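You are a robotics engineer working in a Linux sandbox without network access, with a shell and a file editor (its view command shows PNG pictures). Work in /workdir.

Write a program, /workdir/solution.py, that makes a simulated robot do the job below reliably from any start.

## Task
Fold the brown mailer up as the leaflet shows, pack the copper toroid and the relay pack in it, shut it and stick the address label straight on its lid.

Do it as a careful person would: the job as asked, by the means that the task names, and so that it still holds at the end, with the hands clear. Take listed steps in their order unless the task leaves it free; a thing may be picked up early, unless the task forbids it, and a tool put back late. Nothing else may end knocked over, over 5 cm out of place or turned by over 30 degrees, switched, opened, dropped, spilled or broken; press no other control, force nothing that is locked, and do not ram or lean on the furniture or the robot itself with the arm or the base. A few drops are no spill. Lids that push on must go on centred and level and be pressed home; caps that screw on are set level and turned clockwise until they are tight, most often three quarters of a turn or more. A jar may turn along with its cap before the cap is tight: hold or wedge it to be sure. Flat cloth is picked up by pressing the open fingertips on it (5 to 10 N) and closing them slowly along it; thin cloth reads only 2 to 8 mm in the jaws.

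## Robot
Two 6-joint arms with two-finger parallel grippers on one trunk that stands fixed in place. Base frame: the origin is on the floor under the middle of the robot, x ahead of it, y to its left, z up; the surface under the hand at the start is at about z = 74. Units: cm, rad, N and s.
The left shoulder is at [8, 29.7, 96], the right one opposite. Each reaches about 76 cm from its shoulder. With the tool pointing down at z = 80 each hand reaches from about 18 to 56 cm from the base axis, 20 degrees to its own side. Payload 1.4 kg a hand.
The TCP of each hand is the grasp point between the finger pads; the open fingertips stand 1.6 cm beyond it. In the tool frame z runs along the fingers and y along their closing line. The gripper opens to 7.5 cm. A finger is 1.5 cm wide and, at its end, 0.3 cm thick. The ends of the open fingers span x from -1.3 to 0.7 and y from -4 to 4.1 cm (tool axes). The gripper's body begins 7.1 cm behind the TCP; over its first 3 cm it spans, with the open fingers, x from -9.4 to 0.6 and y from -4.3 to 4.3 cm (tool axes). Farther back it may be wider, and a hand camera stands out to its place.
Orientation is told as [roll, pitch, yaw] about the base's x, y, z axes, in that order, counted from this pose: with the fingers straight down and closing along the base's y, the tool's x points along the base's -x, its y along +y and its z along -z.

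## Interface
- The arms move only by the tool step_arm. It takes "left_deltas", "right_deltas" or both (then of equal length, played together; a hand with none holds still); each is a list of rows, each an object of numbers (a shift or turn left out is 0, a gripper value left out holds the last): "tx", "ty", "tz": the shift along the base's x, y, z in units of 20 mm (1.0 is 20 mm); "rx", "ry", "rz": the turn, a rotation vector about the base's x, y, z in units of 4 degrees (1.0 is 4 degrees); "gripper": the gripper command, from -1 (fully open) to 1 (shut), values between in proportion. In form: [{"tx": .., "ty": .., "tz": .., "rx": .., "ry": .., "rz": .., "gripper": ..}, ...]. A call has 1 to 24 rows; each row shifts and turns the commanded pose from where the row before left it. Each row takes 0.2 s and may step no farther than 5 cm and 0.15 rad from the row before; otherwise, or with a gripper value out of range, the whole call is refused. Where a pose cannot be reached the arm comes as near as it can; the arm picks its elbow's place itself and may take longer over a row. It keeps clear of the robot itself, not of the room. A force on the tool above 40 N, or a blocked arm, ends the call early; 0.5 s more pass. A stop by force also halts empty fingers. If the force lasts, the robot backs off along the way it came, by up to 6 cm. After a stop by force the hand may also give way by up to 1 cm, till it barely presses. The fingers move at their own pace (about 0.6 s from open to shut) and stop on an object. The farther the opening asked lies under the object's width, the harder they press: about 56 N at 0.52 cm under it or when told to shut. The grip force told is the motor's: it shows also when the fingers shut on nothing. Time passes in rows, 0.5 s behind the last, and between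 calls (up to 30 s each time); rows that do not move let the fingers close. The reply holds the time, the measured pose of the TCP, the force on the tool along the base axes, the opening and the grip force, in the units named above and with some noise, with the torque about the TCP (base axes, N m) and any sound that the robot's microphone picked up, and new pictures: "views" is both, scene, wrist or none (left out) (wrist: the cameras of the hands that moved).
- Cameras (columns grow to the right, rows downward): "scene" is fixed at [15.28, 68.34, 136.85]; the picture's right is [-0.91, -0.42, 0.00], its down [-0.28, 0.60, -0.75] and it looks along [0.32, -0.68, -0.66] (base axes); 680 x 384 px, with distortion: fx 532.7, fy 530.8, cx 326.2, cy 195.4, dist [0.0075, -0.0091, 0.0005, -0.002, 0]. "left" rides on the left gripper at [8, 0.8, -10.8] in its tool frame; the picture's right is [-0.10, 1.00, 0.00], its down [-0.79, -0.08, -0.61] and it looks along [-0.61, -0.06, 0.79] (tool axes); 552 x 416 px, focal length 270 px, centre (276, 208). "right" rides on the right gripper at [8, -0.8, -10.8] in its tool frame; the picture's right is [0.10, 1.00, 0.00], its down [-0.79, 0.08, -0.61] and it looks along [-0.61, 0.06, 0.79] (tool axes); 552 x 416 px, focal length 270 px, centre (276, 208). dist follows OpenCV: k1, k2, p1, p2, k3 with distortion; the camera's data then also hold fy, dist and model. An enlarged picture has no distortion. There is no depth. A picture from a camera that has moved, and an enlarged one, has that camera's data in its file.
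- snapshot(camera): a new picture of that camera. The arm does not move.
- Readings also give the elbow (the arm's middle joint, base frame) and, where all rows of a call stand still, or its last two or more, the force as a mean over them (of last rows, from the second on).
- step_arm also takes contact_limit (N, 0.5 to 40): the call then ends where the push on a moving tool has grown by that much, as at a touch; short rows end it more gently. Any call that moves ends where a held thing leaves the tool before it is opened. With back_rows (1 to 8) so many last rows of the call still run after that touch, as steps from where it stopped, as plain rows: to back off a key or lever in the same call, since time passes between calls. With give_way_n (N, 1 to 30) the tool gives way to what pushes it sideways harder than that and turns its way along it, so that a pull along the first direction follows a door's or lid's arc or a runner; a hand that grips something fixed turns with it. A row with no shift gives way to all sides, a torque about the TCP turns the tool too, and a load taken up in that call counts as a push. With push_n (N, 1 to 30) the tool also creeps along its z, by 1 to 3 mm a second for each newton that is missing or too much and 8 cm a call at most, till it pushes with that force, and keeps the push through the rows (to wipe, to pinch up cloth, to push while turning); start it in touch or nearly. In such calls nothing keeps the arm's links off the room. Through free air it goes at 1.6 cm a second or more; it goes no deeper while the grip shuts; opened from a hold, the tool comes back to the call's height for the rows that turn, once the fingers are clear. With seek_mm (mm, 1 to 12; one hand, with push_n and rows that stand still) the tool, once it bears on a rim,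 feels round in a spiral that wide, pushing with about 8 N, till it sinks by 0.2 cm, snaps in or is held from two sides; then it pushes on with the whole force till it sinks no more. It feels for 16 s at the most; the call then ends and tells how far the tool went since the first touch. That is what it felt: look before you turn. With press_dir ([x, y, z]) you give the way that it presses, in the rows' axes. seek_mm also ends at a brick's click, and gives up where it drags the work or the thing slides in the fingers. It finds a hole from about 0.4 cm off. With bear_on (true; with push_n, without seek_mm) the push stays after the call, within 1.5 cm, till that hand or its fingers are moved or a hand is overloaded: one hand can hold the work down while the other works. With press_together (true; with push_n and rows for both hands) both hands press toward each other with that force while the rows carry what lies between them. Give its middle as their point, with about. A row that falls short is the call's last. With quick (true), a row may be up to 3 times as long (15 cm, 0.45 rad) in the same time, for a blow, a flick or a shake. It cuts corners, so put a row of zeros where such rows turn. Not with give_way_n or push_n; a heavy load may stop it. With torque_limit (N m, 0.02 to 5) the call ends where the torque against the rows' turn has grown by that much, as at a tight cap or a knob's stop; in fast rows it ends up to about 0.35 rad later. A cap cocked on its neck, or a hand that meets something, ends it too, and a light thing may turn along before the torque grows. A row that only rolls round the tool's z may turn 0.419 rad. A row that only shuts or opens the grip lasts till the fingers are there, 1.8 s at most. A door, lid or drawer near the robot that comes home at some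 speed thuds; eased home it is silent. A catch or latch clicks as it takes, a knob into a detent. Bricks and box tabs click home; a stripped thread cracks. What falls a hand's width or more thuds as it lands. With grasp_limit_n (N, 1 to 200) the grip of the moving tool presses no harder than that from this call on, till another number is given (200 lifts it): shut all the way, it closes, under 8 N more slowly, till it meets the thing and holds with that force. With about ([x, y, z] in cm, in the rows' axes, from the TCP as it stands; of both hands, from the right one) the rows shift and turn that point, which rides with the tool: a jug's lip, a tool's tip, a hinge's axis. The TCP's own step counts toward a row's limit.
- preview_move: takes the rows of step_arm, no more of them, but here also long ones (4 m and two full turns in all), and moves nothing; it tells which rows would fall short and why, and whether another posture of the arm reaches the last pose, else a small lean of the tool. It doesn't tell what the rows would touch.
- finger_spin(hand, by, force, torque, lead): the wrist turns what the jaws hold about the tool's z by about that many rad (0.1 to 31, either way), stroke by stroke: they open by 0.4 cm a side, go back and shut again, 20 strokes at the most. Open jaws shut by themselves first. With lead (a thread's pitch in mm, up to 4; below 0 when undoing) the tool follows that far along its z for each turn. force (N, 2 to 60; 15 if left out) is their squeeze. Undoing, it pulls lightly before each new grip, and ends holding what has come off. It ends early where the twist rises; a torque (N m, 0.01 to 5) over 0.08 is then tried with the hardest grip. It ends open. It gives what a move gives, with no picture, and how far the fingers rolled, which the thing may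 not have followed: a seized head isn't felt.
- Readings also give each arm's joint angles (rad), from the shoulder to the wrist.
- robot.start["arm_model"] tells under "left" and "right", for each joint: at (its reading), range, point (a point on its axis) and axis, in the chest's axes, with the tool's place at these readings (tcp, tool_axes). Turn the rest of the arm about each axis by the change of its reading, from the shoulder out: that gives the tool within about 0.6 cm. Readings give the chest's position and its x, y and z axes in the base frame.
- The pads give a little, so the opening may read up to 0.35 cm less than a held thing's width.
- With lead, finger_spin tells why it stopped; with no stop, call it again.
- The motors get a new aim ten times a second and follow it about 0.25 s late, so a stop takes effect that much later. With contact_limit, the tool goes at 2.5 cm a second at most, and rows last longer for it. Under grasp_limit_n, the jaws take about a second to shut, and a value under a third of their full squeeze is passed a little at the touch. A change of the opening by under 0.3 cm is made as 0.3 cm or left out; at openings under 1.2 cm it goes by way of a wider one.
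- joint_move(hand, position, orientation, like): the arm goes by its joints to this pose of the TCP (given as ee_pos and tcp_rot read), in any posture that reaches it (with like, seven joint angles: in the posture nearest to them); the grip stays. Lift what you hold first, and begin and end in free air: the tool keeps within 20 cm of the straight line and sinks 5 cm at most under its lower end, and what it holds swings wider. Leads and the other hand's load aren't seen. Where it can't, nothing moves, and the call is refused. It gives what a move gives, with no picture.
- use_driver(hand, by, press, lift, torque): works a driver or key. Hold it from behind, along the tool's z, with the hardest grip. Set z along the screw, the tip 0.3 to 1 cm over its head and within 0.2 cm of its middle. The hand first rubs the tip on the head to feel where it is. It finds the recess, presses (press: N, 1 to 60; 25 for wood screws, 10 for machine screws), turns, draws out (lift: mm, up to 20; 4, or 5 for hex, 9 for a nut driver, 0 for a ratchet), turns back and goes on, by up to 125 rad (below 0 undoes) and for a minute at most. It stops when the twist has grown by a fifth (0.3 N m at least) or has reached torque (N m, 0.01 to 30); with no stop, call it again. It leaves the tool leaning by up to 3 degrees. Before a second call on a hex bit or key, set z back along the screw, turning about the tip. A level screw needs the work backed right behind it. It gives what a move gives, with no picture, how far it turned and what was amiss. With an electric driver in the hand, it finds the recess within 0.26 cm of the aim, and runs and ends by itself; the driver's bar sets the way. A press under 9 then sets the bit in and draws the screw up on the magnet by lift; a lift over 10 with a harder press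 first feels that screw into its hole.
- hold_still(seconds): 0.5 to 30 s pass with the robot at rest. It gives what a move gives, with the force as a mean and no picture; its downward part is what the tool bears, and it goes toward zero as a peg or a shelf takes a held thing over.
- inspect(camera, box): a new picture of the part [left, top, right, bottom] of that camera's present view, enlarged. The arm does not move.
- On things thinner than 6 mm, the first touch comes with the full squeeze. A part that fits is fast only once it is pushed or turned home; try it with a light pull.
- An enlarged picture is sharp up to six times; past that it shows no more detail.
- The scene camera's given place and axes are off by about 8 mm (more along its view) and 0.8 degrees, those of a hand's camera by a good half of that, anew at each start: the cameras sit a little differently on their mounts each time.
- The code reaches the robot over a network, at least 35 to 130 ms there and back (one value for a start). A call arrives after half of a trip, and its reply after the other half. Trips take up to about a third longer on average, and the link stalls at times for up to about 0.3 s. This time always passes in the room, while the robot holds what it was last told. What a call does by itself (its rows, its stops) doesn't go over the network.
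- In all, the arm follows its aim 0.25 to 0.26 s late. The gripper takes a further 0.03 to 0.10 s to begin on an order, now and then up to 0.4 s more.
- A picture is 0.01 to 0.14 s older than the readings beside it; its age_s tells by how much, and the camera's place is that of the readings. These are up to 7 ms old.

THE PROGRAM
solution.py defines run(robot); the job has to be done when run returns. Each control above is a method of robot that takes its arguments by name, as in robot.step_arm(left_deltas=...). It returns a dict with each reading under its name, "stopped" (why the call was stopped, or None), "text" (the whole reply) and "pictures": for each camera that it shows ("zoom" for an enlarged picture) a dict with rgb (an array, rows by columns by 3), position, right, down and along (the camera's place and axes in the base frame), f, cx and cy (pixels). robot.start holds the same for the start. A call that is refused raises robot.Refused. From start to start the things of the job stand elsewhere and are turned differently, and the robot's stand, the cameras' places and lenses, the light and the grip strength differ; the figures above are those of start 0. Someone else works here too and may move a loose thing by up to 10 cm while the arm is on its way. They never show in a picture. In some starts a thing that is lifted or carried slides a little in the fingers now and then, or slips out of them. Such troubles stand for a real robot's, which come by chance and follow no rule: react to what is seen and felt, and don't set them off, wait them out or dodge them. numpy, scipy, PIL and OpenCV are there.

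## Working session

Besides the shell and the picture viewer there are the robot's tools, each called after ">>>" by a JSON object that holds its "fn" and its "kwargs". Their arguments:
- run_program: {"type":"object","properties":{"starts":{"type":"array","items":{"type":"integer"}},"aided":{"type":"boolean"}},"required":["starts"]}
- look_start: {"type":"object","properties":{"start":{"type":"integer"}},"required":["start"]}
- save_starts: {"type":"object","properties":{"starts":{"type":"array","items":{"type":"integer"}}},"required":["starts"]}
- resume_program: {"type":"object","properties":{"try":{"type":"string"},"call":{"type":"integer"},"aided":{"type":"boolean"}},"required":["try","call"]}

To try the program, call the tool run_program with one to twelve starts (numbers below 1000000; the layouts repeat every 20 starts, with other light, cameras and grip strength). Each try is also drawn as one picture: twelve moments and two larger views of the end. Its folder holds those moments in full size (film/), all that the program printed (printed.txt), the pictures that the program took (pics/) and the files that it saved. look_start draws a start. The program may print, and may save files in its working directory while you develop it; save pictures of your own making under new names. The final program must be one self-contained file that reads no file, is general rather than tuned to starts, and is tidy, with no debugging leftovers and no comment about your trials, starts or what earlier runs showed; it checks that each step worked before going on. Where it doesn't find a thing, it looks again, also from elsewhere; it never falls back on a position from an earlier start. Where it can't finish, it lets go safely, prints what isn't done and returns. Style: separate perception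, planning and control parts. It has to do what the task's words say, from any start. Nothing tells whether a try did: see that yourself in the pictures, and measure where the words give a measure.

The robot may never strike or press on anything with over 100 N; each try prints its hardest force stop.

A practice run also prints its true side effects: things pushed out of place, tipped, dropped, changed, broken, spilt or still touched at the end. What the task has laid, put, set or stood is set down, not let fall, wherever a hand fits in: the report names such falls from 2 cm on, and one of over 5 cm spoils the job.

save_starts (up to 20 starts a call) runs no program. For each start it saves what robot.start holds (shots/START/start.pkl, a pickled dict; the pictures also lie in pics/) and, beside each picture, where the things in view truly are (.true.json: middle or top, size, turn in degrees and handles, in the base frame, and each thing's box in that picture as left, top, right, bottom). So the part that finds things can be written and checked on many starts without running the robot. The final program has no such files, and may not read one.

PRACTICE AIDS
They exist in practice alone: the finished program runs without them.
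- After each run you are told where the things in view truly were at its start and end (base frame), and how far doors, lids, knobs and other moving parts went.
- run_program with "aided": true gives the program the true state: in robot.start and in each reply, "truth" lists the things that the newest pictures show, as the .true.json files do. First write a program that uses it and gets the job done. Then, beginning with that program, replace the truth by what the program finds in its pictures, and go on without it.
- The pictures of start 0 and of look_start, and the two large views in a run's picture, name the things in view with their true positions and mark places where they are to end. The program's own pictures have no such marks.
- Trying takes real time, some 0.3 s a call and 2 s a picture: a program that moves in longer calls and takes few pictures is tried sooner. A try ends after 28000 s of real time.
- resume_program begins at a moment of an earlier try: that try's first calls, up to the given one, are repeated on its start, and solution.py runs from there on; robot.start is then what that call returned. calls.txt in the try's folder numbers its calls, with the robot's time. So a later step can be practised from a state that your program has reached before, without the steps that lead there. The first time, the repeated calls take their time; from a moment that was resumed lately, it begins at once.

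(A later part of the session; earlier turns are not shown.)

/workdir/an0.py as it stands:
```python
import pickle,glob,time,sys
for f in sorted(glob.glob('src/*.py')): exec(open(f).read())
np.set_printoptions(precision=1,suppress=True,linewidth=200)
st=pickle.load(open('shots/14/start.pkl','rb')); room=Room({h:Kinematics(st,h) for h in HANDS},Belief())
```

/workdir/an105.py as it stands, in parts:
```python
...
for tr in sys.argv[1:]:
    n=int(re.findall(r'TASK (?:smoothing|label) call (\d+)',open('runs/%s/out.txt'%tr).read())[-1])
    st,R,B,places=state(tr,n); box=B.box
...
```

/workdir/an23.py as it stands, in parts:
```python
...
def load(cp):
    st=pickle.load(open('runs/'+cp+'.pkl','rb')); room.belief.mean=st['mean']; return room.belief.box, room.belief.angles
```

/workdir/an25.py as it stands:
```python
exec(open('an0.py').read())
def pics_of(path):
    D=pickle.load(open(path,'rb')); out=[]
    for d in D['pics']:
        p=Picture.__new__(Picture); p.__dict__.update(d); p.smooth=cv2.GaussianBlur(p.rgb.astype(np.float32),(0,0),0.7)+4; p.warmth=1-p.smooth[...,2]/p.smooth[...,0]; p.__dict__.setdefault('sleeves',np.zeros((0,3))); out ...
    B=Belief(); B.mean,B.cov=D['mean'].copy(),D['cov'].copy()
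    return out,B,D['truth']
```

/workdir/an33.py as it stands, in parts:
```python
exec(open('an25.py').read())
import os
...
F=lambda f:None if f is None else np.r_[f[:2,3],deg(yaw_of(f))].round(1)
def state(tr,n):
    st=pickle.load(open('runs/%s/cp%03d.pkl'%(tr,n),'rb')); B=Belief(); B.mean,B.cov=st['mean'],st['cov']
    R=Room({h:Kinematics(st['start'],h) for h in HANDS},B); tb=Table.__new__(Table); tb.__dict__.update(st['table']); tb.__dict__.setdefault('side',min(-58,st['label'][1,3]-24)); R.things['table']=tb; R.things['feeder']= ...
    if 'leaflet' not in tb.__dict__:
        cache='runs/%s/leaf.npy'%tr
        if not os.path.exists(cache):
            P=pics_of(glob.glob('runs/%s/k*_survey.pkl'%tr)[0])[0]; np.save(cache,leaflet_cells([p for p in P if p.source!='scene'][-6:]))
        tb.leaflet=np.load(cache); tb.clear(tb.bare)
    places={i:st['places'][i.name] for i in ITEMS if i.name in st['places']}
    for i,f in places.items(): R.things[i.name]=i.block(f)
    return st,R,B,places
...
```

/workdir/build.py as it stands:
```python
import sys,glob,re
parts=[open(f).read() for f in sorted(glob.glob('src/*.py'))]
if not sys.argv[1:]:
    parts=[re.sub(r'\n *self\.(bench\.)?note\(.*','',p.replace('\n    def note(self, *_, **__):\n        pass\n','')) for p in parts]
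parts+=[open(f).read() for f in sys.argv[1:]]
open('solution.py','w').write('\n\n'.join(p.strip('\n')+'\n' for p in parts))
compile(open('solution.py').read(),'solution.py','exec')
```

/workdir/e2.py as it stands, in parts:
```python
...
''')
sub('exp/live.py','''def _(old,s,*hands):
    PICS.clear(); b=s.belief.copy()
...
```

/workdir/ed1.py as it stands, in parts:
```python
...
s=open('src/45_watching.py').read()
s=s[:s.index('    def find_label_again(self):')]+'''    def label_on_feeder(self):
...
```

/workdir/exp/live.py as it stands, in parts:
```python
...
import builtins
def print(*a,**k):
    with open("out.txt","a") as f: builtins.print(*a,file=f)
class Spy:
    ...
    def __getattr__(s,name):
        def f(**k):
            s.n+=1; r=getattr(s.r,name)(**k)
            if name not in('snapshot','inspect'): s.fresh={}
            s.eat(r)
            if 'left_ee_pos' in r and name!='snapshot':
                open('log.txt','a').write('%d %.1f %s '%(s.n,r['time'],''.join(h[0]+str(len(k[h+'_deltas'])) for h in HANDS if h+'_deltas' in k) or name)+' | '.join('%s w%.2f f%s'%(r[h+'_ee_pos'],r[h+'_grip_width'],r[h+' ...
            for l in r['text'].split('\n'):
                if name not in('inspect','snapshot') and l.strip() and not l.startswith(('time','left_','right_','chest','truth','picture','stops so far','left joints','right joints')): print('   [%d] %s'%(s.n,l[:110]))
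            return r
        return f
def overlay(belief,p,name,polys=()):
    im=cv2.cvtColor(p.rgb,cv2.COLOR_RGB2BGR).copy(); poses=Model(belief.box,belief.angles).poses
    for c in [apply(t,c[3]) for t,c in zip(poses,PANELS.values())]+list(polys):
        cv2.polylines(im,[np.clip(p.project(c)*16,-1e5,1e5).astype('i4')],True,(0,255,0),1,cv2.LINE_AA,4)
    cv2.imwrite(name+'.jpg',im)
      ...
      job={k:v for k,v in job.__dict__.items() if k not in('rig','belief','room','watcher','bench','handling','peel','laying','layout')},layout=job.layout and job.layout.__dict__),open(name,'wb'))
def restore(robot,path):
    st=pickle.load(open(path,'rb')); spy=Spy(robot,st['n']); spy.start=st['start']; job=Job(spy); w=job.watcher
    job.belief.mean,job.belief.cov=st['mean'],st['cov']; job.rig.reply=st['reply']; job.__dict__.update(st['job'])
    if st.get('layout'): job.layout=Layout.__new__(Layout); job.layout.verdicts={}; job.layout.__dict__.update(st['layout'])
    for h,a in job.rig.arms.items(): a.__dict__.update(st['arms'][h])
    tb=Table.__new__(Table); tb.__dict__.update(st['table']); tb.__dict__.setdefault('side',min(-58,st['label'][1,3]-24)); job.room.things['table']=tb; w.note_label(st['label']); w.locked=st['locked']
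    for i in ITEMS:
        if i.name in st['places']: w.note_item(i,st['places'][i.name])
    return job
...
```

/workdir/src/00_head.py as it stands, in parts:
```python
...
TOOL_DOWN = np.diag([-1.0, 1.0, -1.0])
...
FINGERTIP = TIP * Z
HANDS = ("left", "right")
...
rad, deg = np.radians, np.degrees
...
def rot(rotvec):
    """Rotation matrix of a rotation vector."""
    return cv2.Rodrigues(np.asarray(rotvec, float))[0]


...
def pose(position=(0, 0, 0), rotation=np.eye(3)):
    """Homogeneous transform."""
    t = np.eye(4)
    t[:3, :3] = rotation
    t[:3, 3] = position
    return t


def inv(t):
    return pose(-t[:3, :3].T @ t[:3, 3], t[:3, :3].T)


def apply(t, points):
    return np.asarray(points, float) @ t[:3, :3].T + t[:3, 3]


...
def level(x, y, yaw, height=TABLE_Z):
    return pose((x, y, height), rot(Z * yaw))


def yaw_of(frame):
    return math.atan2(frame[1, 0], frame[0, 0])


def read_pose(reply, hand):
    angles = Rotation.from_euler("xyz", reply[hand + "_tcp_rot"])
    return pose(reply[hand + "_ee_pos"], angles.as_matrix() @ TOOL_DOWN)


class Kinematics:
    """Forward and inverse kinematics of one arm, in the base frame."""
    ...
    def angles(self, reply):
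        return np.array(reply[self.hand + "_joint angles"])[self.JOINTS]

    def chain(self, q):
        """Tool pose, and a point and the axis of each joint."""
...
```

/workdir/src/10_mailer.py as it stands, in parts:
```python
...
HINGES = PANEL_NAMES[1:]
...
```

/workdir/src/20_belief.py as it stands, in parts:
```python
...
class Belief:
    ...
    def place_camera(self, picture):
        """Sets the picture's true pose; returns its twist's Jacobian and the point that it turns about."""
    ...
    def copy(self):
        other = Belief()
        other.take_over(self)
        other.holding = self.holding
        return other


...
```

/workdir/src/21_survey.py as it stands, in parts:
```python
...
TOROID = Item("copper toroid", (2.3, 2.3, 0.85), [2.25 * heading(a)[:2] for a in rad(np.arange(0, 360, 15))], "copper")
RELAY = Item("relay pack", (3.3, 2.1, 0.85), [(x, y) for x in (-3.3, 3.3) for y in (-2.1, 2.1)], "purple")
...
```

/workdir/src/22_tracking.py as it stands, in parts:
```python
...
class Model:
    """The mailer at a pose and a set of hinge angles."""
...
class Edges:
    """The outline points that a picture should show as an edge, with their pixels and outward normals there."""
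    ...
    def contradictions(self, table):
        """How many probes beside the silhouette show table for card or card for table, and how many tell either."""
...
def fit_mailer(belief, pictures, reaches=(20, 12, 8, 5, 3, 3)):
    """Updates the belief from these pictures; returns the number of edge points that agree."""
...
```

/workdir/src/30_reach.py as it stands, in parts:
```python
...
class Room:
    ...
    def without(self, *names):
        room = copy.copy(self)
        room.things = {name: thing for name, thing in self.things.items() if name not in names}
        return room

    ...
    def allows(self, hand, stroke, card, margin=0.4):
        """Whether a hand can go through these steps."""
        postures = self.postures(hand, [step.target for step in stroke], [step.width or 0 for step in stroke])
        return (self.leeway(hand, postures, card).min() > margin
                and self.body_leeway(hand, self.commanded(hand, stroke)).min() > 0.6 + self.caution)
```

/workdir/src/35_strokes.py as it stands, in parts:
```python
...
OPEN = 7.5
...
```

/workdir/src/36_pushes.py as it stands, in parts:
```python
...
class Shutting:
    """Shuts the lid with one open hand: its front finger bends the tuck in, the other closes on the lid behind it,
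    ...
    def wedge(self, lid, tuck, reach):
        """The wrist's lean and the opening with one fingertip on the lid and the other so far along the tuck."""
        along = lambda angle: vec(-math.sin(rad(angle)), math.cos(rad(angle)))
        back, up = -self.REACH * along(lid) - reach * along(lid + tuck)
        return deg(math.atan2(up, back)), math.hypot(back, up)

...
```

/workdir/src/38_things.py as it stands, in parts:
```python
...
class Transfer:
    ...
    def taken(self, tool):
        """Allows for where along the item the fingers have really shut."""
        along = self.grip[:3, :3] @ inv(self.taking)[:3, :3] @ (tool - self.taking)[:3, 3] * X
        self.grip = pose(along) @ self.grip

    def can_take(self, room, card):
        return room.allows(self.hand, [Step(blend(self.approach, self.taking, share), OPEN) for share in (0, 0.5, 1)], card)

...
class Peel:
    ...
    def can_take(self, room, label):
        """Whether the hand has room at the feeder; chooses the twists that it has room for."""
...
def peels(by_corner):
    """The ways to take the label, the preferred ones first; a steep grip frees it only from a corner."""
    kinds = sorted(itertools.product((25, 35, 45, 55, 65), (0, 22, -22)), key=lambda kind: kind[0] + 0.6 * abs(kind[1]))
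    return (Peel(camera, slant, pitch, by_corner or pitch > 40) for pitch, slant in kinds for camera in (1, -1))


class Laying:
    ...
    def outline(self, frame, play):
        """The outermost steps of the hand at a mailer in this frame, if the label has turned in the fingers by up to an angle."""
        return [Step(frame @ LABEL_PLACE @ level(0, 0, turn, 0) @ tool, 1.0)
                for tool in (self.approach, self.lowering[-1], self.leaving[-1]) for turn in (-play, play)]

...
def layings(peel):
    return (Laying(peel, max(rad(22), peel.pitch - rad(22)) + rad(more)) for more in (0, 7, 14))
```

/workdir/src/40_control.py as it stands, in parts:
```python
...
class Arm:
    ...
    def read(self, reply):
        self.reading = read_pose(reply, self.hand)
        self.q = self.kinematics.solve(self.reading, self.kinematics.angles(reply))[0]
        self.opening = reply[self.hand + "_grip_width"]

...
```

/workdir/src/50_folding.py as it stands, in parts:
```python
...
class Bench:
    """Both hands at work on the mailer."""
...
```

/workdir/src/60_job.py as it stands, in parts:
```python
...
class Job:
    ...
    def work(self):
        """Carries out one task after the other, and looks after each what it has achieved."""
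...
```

```bash
cd /workdir && sed -n '/^def best_frame/,/^def plan_slide/p;/^def awkwardness/,/^def /p' src/37_places.py | head -60; cat > an106.py <<'EOF'
exec(open('an33.py').read())
import re
shut={**dict.fromkeys(HINGES,rad(90))}
for tr in sys.argv[1:]:
  n=int(re.search(r'TASK clearing call (\d+)',open('runs/%s/out.txt'%tr).read())[1])
  st,R,B,places=state(tr,n); L=st['label']; R=R.without(RELAY.name,TOROID.name)
  takers=list(itertools.islice((p for p in peels(False) if p.can_take(R,L)),8))
  print(tr,F(L))
  for p in takers:
    ok=[]
    for y in range(-21,10,3):
      row=''
      for yaw in (-105,-97,-90,-83,-76,-67,-57):
        box=level(37.5,y,rad(yaw)); c='.'
        for i,l in enumerate(layings(p)):
            if R.allows('right',l.outline(box,rad(6)),None): c=str(i); break
        row+=c
      ok.append(row)
    print('  ',round(deg(p.pitch)),round(deg(yaw_of(p.flat@pose(rotation=np.eye(3)[:,[2,0,1]])))-90),p.camera,p.along,' '.join(ok))
EOF
python3 an106.py 130_start78 139_start161 135_start135 135_start131 139_start172 130_start76
```

```text
def awkwardness(frame, wanted):
    shift = np.abs(frame[:2, 3] - wanted[:2, 3])
    return shift @ [1, 0.12] + 0.3 * deg(abs(wrap(yaw_of(frame) - yaw_of(wanted))))


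def best_frame(room, wanted, angles, suits, urgent=False):
def best_frame(room, wanted, angles, suits, urgent=False):
    """The frame nearest to the wanted one in which the mailer has room and which suits the next job, also if it is
    missed a little; or None. An urgent search goes on to awkward frames."""
    frames = sorted((level(wanted[0, 3] + x, y, yaw_of(wanted) + rad(turn)) for x in np.arange(-9, 7.6, 1.5)
                     for y in wanted[1, 3] + np.arange(-21, 22, 3) for turn in (0, -4, 4, -9, 9, -16, 16, -25, 25, -35, 35)),
                    key=lambda frame: awkwardness(frame, wanted))
    front = 11.5 if angles["front"] < rad(55) else 6
    frames = [frame for frame, spare in zip(frames, mailer_room(room, frames, angles))
              if spare > 0.7 and min(apply(frame, vec(u, -front, 0))[0] for u in (-4, 4)) > room.things["table"].edge]
    fallback = None
    for frame in filter(suits, frames[:200]):
        if all(suits(frame @ level(0, 0.6 * way, rad(2 * way), 0)) for way in (-1, 1)):
            return frame
        fallback = frame if fallback is None else fallback
    return next(filter(suits, frames[200:1200]), None) if urgent and fallback is None else fallback


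def frames_between(start, goal):
    count = max(1, math.ceil(max(np.array(gap(start, goal)) / [1.2, rad(4)])))
    return [blend(start, goal, share) for share in np.linspace(0, 1, count + 1)]


def plan_slide(room, start, goal, angles):
130_start78 [ 71.5 -24.  112. ]
139_start161 [ 36.5 -48.5 -88. ]
   35 -22 -1 0.0 ....... ....... ....... ....... ......2 ......1 ......1 ......1 ....... ....... .......
   45 -22 1 -2.6 01122.. 01122.. 01122.. 01122.. 11122.. .1122.. .1122.. ..122.. ...22.. ....2.. .......
   45 -22 -1 2.6 ....... ....... ....... ....... .....22 ......1 ......1 ......1 ......1 ......0 .......
   55 -22 1 -2.6 000012. 0000112 0000111 0000111 0000111 1000111 .000111 ..00111 ...0111 ....111 .....11
   55 -22 -1 2.6 ...2222 ....222 .....22 .....11 .....10 ......0 ......0 ......0 ......0 ....... .......
   65 -22 1 -2.6 0000001 0000001 0000000 0000000 0000000 0000000 .000000 ..00000 ...0000 ....000 .....00
   65 -22 -1 2.6 ...1111 ....100 .....00 .....00 .....00 ......0 ......0 ......0 ....... ....... .......
135_start135 [ 55.5 -35.5 -56. ]
   35 0 -1 0.0 ......2 ......2 ....... ......2 ....222 .....11 .....11 .....11 .....11 .....11 ......1
   25 -22 1 -0.0 11122.. 11122.. 111122. 1111222 1111222 2111222 .111222 ..11222 ..11222 ...1222 ....222
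   25 -22 -1 0.0 ....... ....... ....... ....... ......2 ......1 ......1 ......1 ....... ....... .......
   45 0 -1 2.6 ......0 ......1 ......2 ......2 ....222 ....221 .....11 .....11 .....10 .....10 .....00
   35 -22 -1 0.0 ....... ....... ....... ....... ......2 ......1 ......1 ......1 ....... ....... .......
   55 0 -1 2.6 ...2210 ..22210 ...2220 ...2210 ....110 ....000 .....00 .....00 .....00 .....00 ......0
   45 -22 -1 2.6 ....... ....... ....... ....... .....22 ......1 ......1 ......1 ......1 ......0 .......
   65 0 -1 2.6 .111100 ..11100 ...0000 ...0000 ....000 ....000 .....00 .....00 .....00 ......0 ......0
135_start131 [ 43.  -40.5 -52. ]
   25 -22 -1 0.0 ....... ....... ....... ....... ......2 ......1 ......1 ......1 ....... ....... .......
   35 -22 -1 0.0 ....... ....... ....... ....... ......2 ......1 ......1 ......1 ....... ....... .......
   55 0 -1 2.6 ...2210 ..22210 ...2220 ...2210 ....110 ....000 .....00 .....00 .....00 .....00 ......0
   45 -22 -1 2.6 ....... ....... ....... ....... .....22 ......1 ......1 ......1 ......1 ......0 .......
   65 0 -1 2.6 .111100 ..11100 ...1000 ...0000 ....000 ....000 .....00 .....00 .....00 ......0 ......0
   55 -22 -1 2.6 ...2222 ....222 .....22 .....11 .....11 ......0 ......0 ......0 ......0 ....... .......
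   65 -22 -1 2.6 ...1111 ....100 .....00 .....00 .....00 ......0 ......0 ......0 ....... ....... .......
139_start172 [  33.   -43.5 -108. ]
   45 0 -1 2.6 ......2 ......1 ......2 ......2 ....222 ....221 .....11 .....11 .....10 .....10 .....00
   35 22 -1 0.0 ....201 .....10 .....10 .....20 .....11 ...2211 ....111 ...1111 ....110 ....110 ....100
   55 0 1 -2.6 0011222 0001122 0000112 0000011 0000001 0000000 0000000 0000000 0000000 .000000 .000000
   55 0 -1 2.6 ...2211 ..22220 ...2220 ...2211 ....110 ....000 .....00 .....00 .....00 .....00 ......0
   45 22 -1 2.6 ....... ....211 .....10 .....10 .....10 ....210 ...2110 ...1110 ....110 ....100 ....100
   45 -22 1 -2.6 01122.. 01122.. 01122.. 01122.. 11122.. .1122.. .1122.. ..122.. ...22.. ....2.. .......
   65 0 1 -2.6 0000111 0000011 0000000 0000000 0000000 0000000 0000000 0000000 0000000 .000000 ..00000
   65 0 -1 2.6 .111100 ..11100 ...1100 ...0000 ....000 ....000 .....00 .....00 .....00 ......0 ......0
130_start76 [ 27.5 -45.5 -68. ]
   55 0 -1 2.6 ....211 ..22221 ...2220 ...2211 ....110 ....000 .....00 .....00 .....00 .....00 ......0
   65 0 -1 2.6 .111100 ..11100 ...1100 ...0000 ....000 ....000 .....00 .....00 .....00 ......0 ......0
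```

```bash
cd /workdir && sed -n '/^def read_pose/,/^$/p' src/*.py; sed -n '/def angles/,/^$/p' src/00_head.py; cat > fake.py <<'EOF'
# dry run of late tasks against a kinematic stand-in: finds crashes only
import sys,glob,os
for f in sorted(glob.glob('src/*.py')): exec(open(f).read())
exec(open('exp/live.py').read().split('def overlay')[0].replace('def print','def _p'))
src=open('exp/live.py').read(); exec(src[src.index('def restore'):src.index('CMD=')])
class Fake:
    class Refused(Exception): pass
    def __init__(s,st):
        s.start=st['start']; s.r=dict(st['reply']); s.K={h:Kinematics(s.start,h) for h in HANDS}; s.cmd={h:st['arms'][h]['command'] for h in HANDS}; s.q={h:st['arms'][h]['q'] for h in HANDS}; s.r.pop('truth',None)
    def step_arm(s,**k):
        for h in HANDS:
            for row in k.get(h+'_deltas',[]):
                g=lambda *n:np.array([row.get(x,0) for x in n]); c=s.cmd[h].copy(); c[:3,3]+=2*g('tx','ty','tz'); c[:3,:3]=rot(rad(4)*g('rx','ry','rz'))@c[:3,:3]; s.cmd[h]=c
                s.r[h+'_grip_width']=(1-row['gripper'])*OPEN/2
            a=JOB.rig.arms[h]; t=a.kinematics.chain(a.aim)[0]
            s.r[h+'_ee_pos']=list(t[:3,3]); s.r[h+'_tcp_rot']=list(Rotation.from_matrix(t[:3,:3]@TOOL_DOWN).as_euler('xyz')); s.r[h+'_joint angles']=list(np.insert(a.aim,2,0))
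        s.r.update(stopped=None,text=''); return dict(s.r)
    def hold_still(s,**k): return dict(s.r)
for tr in sys.argv[1:]:
    n=int(re.findall(r'TASK (?:smoothing|label) call (\d+)',open('runs/%s/out.txt'%tr).read())[0]); path='runs/%s/cp%03d.pkl'%(tr,n)
    os.chdir('/workdir'); JOB=job=restore(Fake(pickle.load(open(path,'rb'))),path); os.chdir('/tmp')
    seq=iter([None,4,-2,0.5,0,0,0] if tr.endswith('3') else [5,2,2,0,0]); L=job.watcher.label; taken=[]
    def sight(h,frame,freedom=None,least=.6):
        if freedom=='pitch':
            t=next(seq); taken.append(1); return None if t is None else frame@level(0,0,rad(t),0)
        return None if taken and h=='right' and frame is job.watcher.label else frame
    job.watcher.sight_label=sight; job.watcher.look=lambda *a,**k:None; job.watcher.observe=lambda *a:None
    Bench.note=lambda s,tag,h,**v:print(tag,apply(inv(s.belief.box)@s.arms[h].tool,FINGERTIP).round(1),{k:np.round(x,1) for k,x in v.items() if k not in('label','lags','right')},end='; ')
    t0=time.time(); job.work(); print('\n',tr,'done',job.tries['label'],job.rig.robot.n-n,'calls %.0fs'%(time.time()-t0)); os.chdir('/workdir')
EOF
(python3 fake.py 142_start113 142_start115 2>&1 | cut -c1-1200) & python3 fake.py 142_start116 142_start109 2>&1 | cut -c1-1200; wait
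cat > an107.py <<'EOF'
exec(open('an33.py').read().replace("open('an25.py').read()","open('an25.py').read().replace(\"open('an0.py').read()\",\"open('an0.py').read().replace('src/',sys.argv[1])\")"))
st,R,B,places=state('142_start115',686)
for k in sorted(glob.glob('runs/142_start115/k*_look.pkl'))[::12]:
    P,B,_=pics_of(k)
    for p in P: B.place_camera(p); print(Edges(p,Model(B.box,B.angles)).contradictions(R.things['table']),end='')
print(fit_mailer(B,P),Shutting('left',B.angles,30,-8).wedge(40,110,3))
EOF
python3 an107.py src/; python3 an107.py old/src_0800/
```

```text
def read_pose(reply, hand):
    angles = Rotation.from_euler("xyz", reply[hand + "_tcp_rot"])
    return pose(reply[hand + "_ee_pos"], angles.as_matrix() @ TOOL_DOWN)

    def angles(self, reply):
        return np.array(reply[self.hand + "_joint angles"])[self.JOINTS]

slid [16.   0.6  5.9] {}; pinched [27.7 -9.1  8. ] {}; twisted [28.  -9.3  8. ] {}; tested [27.7 -9.1  9.3] {}; hovering [ 3.8  0.6 10.4] {'turn': np.float64(5.0), 'pitch': np.float64(47.0), 'seen': np.float64(47.0)}; hovering [ 3.8  0.6 10.5] {'turn': np.float64(2.0), 'pitch': np.float64(47.0), 'seen': np.float64(47.0)}; hovering [ 3.8  0.6 10.5] {'turn': np.float64(2.0), 'pitch': np.float64(47.0), 'seen': np.float64(47.0)}; laid [ 3.8 -1.1  6.2] {}; held [1.9 1.7 6.2] {}; left [ 3.8 -4.9  9.7] {}; 
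 142_start116 done 1 47 calls 4s
pinched [39.3  3.4  8. ] {}; twisted [39.   3.4  8. ] {}; tested [39.3  3.4  9.4] {}; hovering [-1.4 -0.1 10.1] {'turn': np.float64(5.0), 'pitch': np.float64(37.0), 'seen': np.float64(37.0)}; hovering [-1.4 -0.1 10.1] {'turn': np.float64(2.0), 'pitch': np.float64(37.0), 'seen': np.float64(37.1)}; hovering [-1.4 -0.1 10.1] {'turn': np.float64(2.0), 'pitch': np.float64(37.0), 'seen': np.float64(37.1)}; laid [-1.4 -1.2  6.2] {}; held [-1.4  1.7  6.1] {}; left [-1.4 -5.1  9.6] {}; 
 142_start109 done 1 40 calls 3s
pinched [35.4  3.7  8.1] {}; twisted [35.5  3.6  8.1] {}; tested [35.7  3.6  9.3] {}; hovering [ 1.2 -0.6  9.7] {'turn': np.float64(4.0), 'pitch': np.float64(29.0), 'seen': np.float64(29.1)}; hovering [ 1.2 -0.6  9.7] {'turn': np.float64(-2.0), 'pitch': np.float64(29.0), 'seen': np.float64(29.2)}; hovering [ 1.2 -0.5  9.8] {'turn': np.float64(0.5), 'pitch': np.float64(29.0), 'seen': np.float64(29.1)}; laid [ 1.3 -1.2  6.1] {}; held [-0.5  1.6  6. ] {}; left [ 1.2 -5.2  9.6] {}; 
 142_start113 done 1 46 calls 5s
slid [ 2.3 -1.6  5.8] {}; pinched [35.5  9.8  8. ] {}; twisted [35.9  9.5  8.1] {}; tested [35.5  9.9  9.4] {}; hovering [ 3.9 -0.  10.1] {'turn': np.float64(5.0), 'pitch': np.float64(37.0), 'seen': np.float64(37.0)}; hovering [ 3.8 -0.1 10.1] {'turn': np.float64(2.0), 'pitch': np.float64(37.0), 'seen': np.float64(37.1)}; hovering [ 3.8 -0.1 10.1] {'turn': np.float64(2.0), 'pitch': np.float64(37.0), 'seen': np.float64(37.1)}; laid [ 3.8 -1.3  6.2] {}; held [2.  1.5 6.2] {}; left [ 3.8 -5.   9.7] {}; 
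 142_start115 done 1 44 calls 7sTraceback (most recent call last):
  File "/workdir/an107.py", line 1, in <module>
    exec(open('an33.py').read().replace("open('an25.py').read()","open('an25.py').read().replace(\"open('an0.py').read()\",\"open('an0.py').read().replace('src/',sys.argv[1])\")"))
    ~~~~^^^^^^^^^^^^^^^^^^^^^^^^^^^^^^^^^^^^^^^^^^^^^^^^^^^^^^^^^^^^^^^^^^^^^^^^^^^^^^^^^^^^^^^^^^^^^^^^^^^^^^^^^^^^^^^^^^^^^^^^^^^^^^^^^^^^^^^^^^^^^^^^^^^^^^^^^^^^^^^^^^^^^^^^^^^^
  File "<string>", line 1, in <module>
  File "<string>", line 1, in <module>
NameError: name 'sys' is not defined. Did you forget to import 'sys'?
Traceback (most recent call last):
  File "/workdir/an107.py", line 1, in <module>
    exec(open('an33.py').read().replace("open('an25.py').read()","open('an25.py').read().replace(\"open('an0.py').read()\",\"open('an0.py').read().replace('src/',sys.argv[1])\")"))
    ~~~~^^^^^^^^^^^^^^^^^^^^^^^^^^^^^^^^^^^^^^^^^^^^^^^^^^^^^^^^^^^^^^^^^^^^^^^^^^^^^^^^^^^^^^^^^^^^^^^^^^^^^^^^^^^^^^^^^^^^^^^^^^^^^^^^^^^^^^^^^^^^^^^^^^^^^^^^^^^^^^^^^^^^^^^^^^^^
  File "<string>", line 1, in <module>
  File "<string>", line 1, in <module>
NameError: name 'sys' is not defined. Did you forget to import 'sys'?
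```

```bash
cd /workdir && head -5 an107.py && (sed -i '1i import sys' an107.py; timeout 250 python3 an107.py src/ | tail -8; timeout 250 python3 an107.py old/src_0800/ | tail -8)
```

```text
exec(open('an33.py').read().replace("open('an25.py').read()","open('an25.py').read().replace(\"open('an0.py').read()\",\"open('an0.py').read().replace('src/',sys.argv[1])\")"))
st,R,B,places=state('142_start115',686)
for k in sorted(glob.glob('runs/142_start115/k*_look.pkl'))[::12]:
    P,B,_=pics_of(k)
    for p in P: B.place_camera(p); print(Edges(p,Model(B.box,B.angles)).contradictions(R.things['table']),end='')
[ 26. 129.][ 0. 51.][ 0. 23.][  1. 134.][  2. 270.][  1. 267.]659 (np.float64(-2.3974257500789986), 3.8173767045139195)
[ 26. 129.][ 0. 51.][ 0. 23.][  1. 134.][  2. 270.][  1. 267.]659 (np.float64(-2.3974257500789986), 3.8173767045139195)
```

```bash
cd /workdir && python3 build.py exp/live.py exp/p2.py && wc -l solution.py && cat exp/p2.py | head -40 && python3 -c "import ast;ast.parse(open('solution.py').read())"
```

```text
3827 solution.py
PEEK|={'pressed','left','rolled','pinched','curled','tilted','under','handed','led','wedged'}
Job.MOST_TRIES=5
CAP[0]=2500
```

>>> {"fn": "run_program", "kwargs": {"starts": [113,115,116,180,181,184,185,186,188,190,198,179], "aided": true}}

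```text
start 113: the program ran to its end; ended at 1427 s after 655 calls; force stops 0; side effects: none; picture: runs/143_start113/film.png
truly, at the start (base frame, cm): brown mailer middle [27.1, -6.3, 74.1], turned -87.0 degrees; copper toroid middle [36.2, 21.5, 74.8], turned -39.0 degrees; brown mailer inside top [27.5, -6.3, 74.3], turned -87.0 degrees; relay pack middle [49.9, 8.3, 74.8], turned 79.0 degrees; address label middle [43.1, -32.5, 81.6], turned -77.0 degrees; brown mailer right back ear middle [34.8, -16.5, 74.1], turned to 0.0 degrees (shut 90.0, open 0.0); brown mailer left wall top middle [26.4, 8.4, 74.1], turned to -0.0 degrees (shut 90.0, open 0.0); brown mailer left inner wall middle [26.3, 11.5, 74.1], turned to -0.0 degrees (shut 90.0, open 0.0); brown mailer left back ear middle [33.8, 4.4, 74.1], turned to 0.0 degrees (shut 90.0, open 0.0); brown mailer left outer wall middle [26.6, 5.3, 74.1], turned to -0.0 degrees (shut 90.0, open 0.0); brown mailer right lid wing middle [42.0, -15.4, 74.1], turned to 0.0 degrees (shut 90.0, open 0.0); brown mailer right outer wall middle [27.6, -18.0, 74.1], turned to -0.0 degrees (shut 90.0, open 0.0); brown mailer right wall top middle [27.8, -21.1, 74.1], turned to -0.0 degrees (shut 90.0, open 0.0); brown mailer right inner wall middle [27.9, -24.2, 74.1], turned to -0.0 degrees (shut 90.0, open 0.0); brown mailer back wall middle [34.5, -6.0, 74.1], turned to -0.0 degrees (shut 90.0, open 0.0); brown mailer left lid wing middle [41.2, 4.0, 74.1], turned to 0.0 degrees (shut 90.0, open 0.0)
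truly, at the end (base frame, cm): address label middle [38.8, 2.4, 79.7], turned -91.0 degrees; label feeder middle [48.6, -31.2, 77.7], turned -77.0 degrees; brown mailer left wall top middle [38.7, 12.2, 79.8], turned to 84.1 degrees (shut 90.0, open 0.0); brown mailer left outer wall middle [38.7, 12.6, 77.0], turned to 89.5 degrees (shut 90.0, open 0.0); brown mailer left front ear middle [36.0, 12.3, 76.8], turned to 89.4 degrees (shut 90.0, open 0.0); brown mailer left inner wall middle [38.7, 11.8, 77.1], turned to 95.1 degrees (shut 90.0, open 0.0); brown mailer left lid wing middle [38.8, 11.4, 77.5], turned to 90.7 degrees (shut 90.0, open 0.0); brown mailer right wall top middle [38.2, -4.8, 79.8], turned to 81.8 degrees (shut 90.0, open 0.0); brown mailer lid middle [38.5, 3.7, 79.5], turned to 91.5 degrees (shut 90.0, open 0.0); brown mailer right outer wall middle [38.2, -5.1, 77.0], turned to 89.6 degrees (shut 90.0, open 0.0); brown mailer front wall middle [33.9, 3.8, 76.9], turned to 89.1 degrees (shut 90.0, open 0.0); brown mailer tuck flap middle [34.2, 3.8, 76.9], turned to 88.0 degrees (shut 90.0, open 0.0); brown mailer right inner wall middle [38.2, -4.4, 77.1], turned to 97.4 degrees (shut 90.0, open 0.0); brown mailer right lid wing middle [38.4, -4.0, 77.5], turned to 88.9 degrees (shut 90.0, open 0.0); brown mailer back wall middle [42.9, 3.6, 77.0], turned to 91.4 degrees (shut 90.0, open 0.0)
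truly, parts that move: brown mailer right back ear turns from 90 (shut) to 0 (open) degrees: 0 at the start, -1.2 to 160.4 on the way, 89.4 at the end; brown mailer left wall top turns from 90 (shut) to 0 (open) degrees: -0 at the start, -0.1 to 98.4 on the way, 84.1 at the end; brown mailer left inner wall turns from 90 (shut) to 0 (open) degrees: -0 at the start, -0 to 109.4 on the way, 95.1 at the end; brown mailer left back ear turns from 90 (shut) to 0 (open) degrees: 0 at the start, -13.3 to 158.3 on the way, 89.4 at the end; brown mailer left outer wall turns from 90 (shut) to 0 (open) degrees: -0 at the start, -0.1 to 90.4 on the way, 89.5 at the end; brown mailer right lid wing turns from 90 (shut) to 0 (open) degrees: 0 at the start, 0 to 147.8 on the way, 88.9 at the end; brown mailer right outer wall turns from 90 (shut) to 0 (open) degrees: -0 at the start, -0 to 90.5 on the way, 89.6 at the end; brown mailer right wall top turns from 90 (shut) to 0 (open) degrees: -0 at the start, -0.3 to 91.5 on the way, 81.8 at the end

start 115: the program ran to its end; ended at 1585 s after 753 calls; force stops 2, the hardest at 40 N; side effects: none; picture: runs/143_start115/film.png
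truly, at the start (base frame, cm): brown mailer middle [34.5, -11.0, 74.1], turned -91.0 degrees; copper toroid middle [55.3, 6.2, 74.8], turned -60.0 degrees; brown mailer inside top [34.9, -11.0, 74.3], turned -91.0 degrees; relay pack middle [46.5, 23.6, 74.8], turned 26.0 degrees; address label middle [54.0, -36.1, 81.6], turned -58.0 degrees; brown mailer left inner wall middle [34.7, 6.9, 74.1], turned to -0.0 degrees (shut 90.0, open 0.0); brown mailer left wall top middle [34.7, 3.8, 74.1], turned to -0.0 degrees (shut 90.0, open 0.0); brown mailer left outer wall middle [34.6, 0.7, 74.1], turned to -0.0 degrees (shut 90.0, open 0.0); brown mailer left front ear middle [27.4, -0.4, 74.1], turned to -0.0 degrees (shut 90.0, open 0.0); brown mailer left back ear middle [41.8, -0.7, 74.1], turned to 0.0 degrees (shut 90.0, open 0.0); brown mailer right front ear middle [27.1, -21.3, 74.1], turned to -0.0 degrees (shut 90.0, open 0.0); brown mailer front wall middle [27.1, -10.9, 74.1], turned to 0.0 degrees (shut 90.0, open 0.0); brown mailer left lid wing middle [49.1, -1.5, 74.1], turned to 0.0 degrees (shut 90.0, open 0.0); brown mailer right outer wall middle [34.3, -22.6, 74.1], turned to -0.0 degrees (shut 90.0, open 0.0); brown mailer right wall top middle [34.2, -25.8, 74.1], turned to -0.0 degrees (shut 90.0, open 0.0); brown mailer back wall middle [41.8, -11.1, 74.1], turned to -0.0 degrees (shut 90.0, open 0.0)
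truly, at the end (base frame, cm): brown mailer middle [36.9, -3.9, 74.1], turned -78.0 degrees; address label middle [37.7, -4.7, 79.7], turned -78.0 degrees; brown mailer right wall top middle [38.7, -12.2, 79.8], turned to 80.0 degrees (shut 90.0, open 0.0); brown mailer right front ear middle [36.2, -12.7, 76.8], turned to 89.4 degrees (shut 90.0, open 0.0); brown mailer right outer wall middle [38.8, -12.5, 77.0], turned to 89.6 degrees (shut 90.0, open 0.0); brown mailer right inner wall middle [38.7, -11.8, 77.1], turned to 99.2 degrees (shut 90.0, open 0.0); brown mailer right lid wing middle [38.7, -11.4, 77.5], turned to 88.9 degrees (shut 90.0, open 0.0); brown mailer left wall top middle [35.1, 4.5, 79.8], turned to 83.0 degrees (shut 90.0, open 0.0); label feeder middle [58.8, -33.1, 77.7], turned -58.0 degrees; brown mailer left outer wall middle [35.0, 4.8, 77.0], turned to 89.5 degrees (shut 90.0, open 0.0); brown mailer left inner wall middle [35.2, 4.1, 77.1], turned to 96.2 degrees (shut 90.0, open 0.0); brown mailer left lid wing middle [35.4, 3.7, 77.5], turned to 89.8 degrees (shut 90.0, open 0.0); brown mailer lid middle [36.9, -3.9, 79.5], turned to 91.4 degrees (shut 90.0, open 0.0); brown mailer front wall middle [32.4, -4.8, 76.9], turned to 89.1 degrees (shut 90.0, open 0.0); brown mailer tuck flap middle [32.7, -4.8, 76.9], turned to 88.1 degrees (shut 90.0, open 0.0); brown mailer back wall middle [41.3, -2.9, 77.0], turned to 91.4 degrees (shut 90.0, open 0.0)
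truly, parts that move: brown mailer left inner wall turns from 90 (shut) to 0 (open) degrees: -0 at the start, -0.1 to 109.6 on the way, 96.2 at the end; brown mailer left wall top turns from 90 (shut) to 0 (open) degrees: -0 at the start, -0.1 to 98.7 on the way, 83 at the end; brown mailer left outer wall turns from 90 (shut) to 0 (open) degrees: -0 at the start, -0.1 to 90.4 on the way, 89.5 at the end; brown mailer left front ear turns from 90 (shut) to 0 (open) degrees: -0 at the start, -1.9 to 158.5 on the way, 89.4 at the end; brown mailer left back ear turns from 90 (shut) to 0 (open) degrees: 0 at the start, -1.1 to 151.5 on the way, 89.4 at the end; brown mailer right front ear turns from 90 (shut) to 0 (open) degrees: -0 at the start, -1.9 to 156.3 on the way, 89.4 at the end; brown mailer front wall turns from 90 (shut) to 0 (open) degrees: 0 at the start, 0 to 135.3 on the way, 89.1 at the end; brown mailer left lid wing turns from 90 (shut) to 0 (open) degrees: 0 at the start, -1.6 to 151.6 on the way, 89.8 at the end

start 116: the program ran to its end; ended at 1472 s after 660 calls; force stops 0; side effects: none; picture: runs/143_start116/film.png
truly, at the start (base frame, cm): brown mailer middle [23.1, -3.7, 74.1], turned -99.0 degrees; copper toroid middle [50.1, 19.9, 74.8], turned -89.0 degrees; brown mailer inside top [23.5, -3.7, 74.3], turned -99.0 degrees; relay pack middle [45.8, 32.9, 74.8], turned 64.0 degrees; address label middle [26.5, -45.5, 81.6], turned -69.0 degrees; brown mailer right back ear middle [28.7, -15.1, 74.1], turned to 0.0 degrees (shut 90.0, open 0.0); brown mailer right lid wing middle [36.0, -15.5, 74.1], turned to 0.0 degrees (shut 90.0, open 0.0); brown mailer back wall middle [30.4, -4.8, 74.1], turned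 to -0.0 degrees (shut 90.0, open 0.0); brown mailer lid middle [37.5, -5.9, 74.1], turned to -0.0 degrees (shut 90.0, open 0.0); brown mailer right outer wall middle [21.4, -15.2, 74.1], turned to -0.0 degrees (shut 90.0, open 0.0); brown mailer right wall top middle [20.9, -18.3, 74.1], turned to -0.0 degrees (shut 90.0, open 0.0); brown mailer tuck flap middle [44.3, -6.9, 74.1], turned to -0.0 degrees (shut 90.0, open 0.0); brown mailer right inner wall middle [20.4, -21.3, 74.1], turned to -0.0 degrees (shut 90.0, open 0.0); brown mailer right front ear middle [14.4, -12.9, 74.1], turned to -0.0 degrees (shut 90.0, open 0.0); brown mailer left back ear middle [31.8, 5.6, 74.1], turned to 0.0 degrees (shut 90.0, open 0.0); brown mailer left lid wing middle [39.0, 3.7, 74.1], turned to 0.0 degrees (shut 90.0, open 0.0)
truly, at the end (base frame, cm): brown mailer middle [36.8, -21.1, 74.1], turned -90.0 degrees; address label middle [37.0, -22.4, 79.7], turned -93.0 degrees; brown mailer right wall top middle [36.9, -29.6, 79.8], turned to 82.0 degrees (shut 90.0, open 0.0); brown mailer right lid wing middle [37.0, -28.9, 77.5], turned to 88.9 degrees (shut 90.0, open 0.0); brown mailer right inner wall middle [36.9, -29.3, 77.1], turned to 97.1 degrees (shut 90.0, open 0.0); brown mailer right outer wall middle [36.9, -30.0, 77.0], turned to 89.5 degrees (shut 90.0, open 0.0); brown mailer right front ear middle [34.2, -29.7, 76.8], turned to 89.4 degrees (shut 90.0, open 0.0); brown mailer lid middle [36.8, -21.1, 79.5], turned to 91.5 degrees (shut 90.0, open 0.0); brown mailer front wall middle [32.2, -21.2, 76.9], turned to 89.1 degrees (shut 90.0, open 0.0); brown mailer tuck flap middle [32.5, -21.2, 76.9], turned to 88.0 degrees (shut 90.0, open 0.0); brown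 mailer back wall middle [41.3, -21.1, 77.0], turned to 91.3 degrees (shut 90.0, open 0.0); label feeder middle [31.8, -43.5, 77.7], turned -69.0 degrees; brown mailer left wall top middle [36.7, -12.6, 79.8], turned to 82.6 degrees (shut 90.0, open 0.0); brown mailer left lid wing middle [36.9, -13.4, 77.5], turned to 90.1 degrees (shut 90.0, open 0.0); brown mailer left inner wall middle [36.7, -13.0, 77.1], turned to 96.6 degrees (shut 90.0, open 0.0); brown mailer left outer wall middle [36.7, -12.3, 77.0], turned to 89.5 degrees (shut 90.0, open 0.0)
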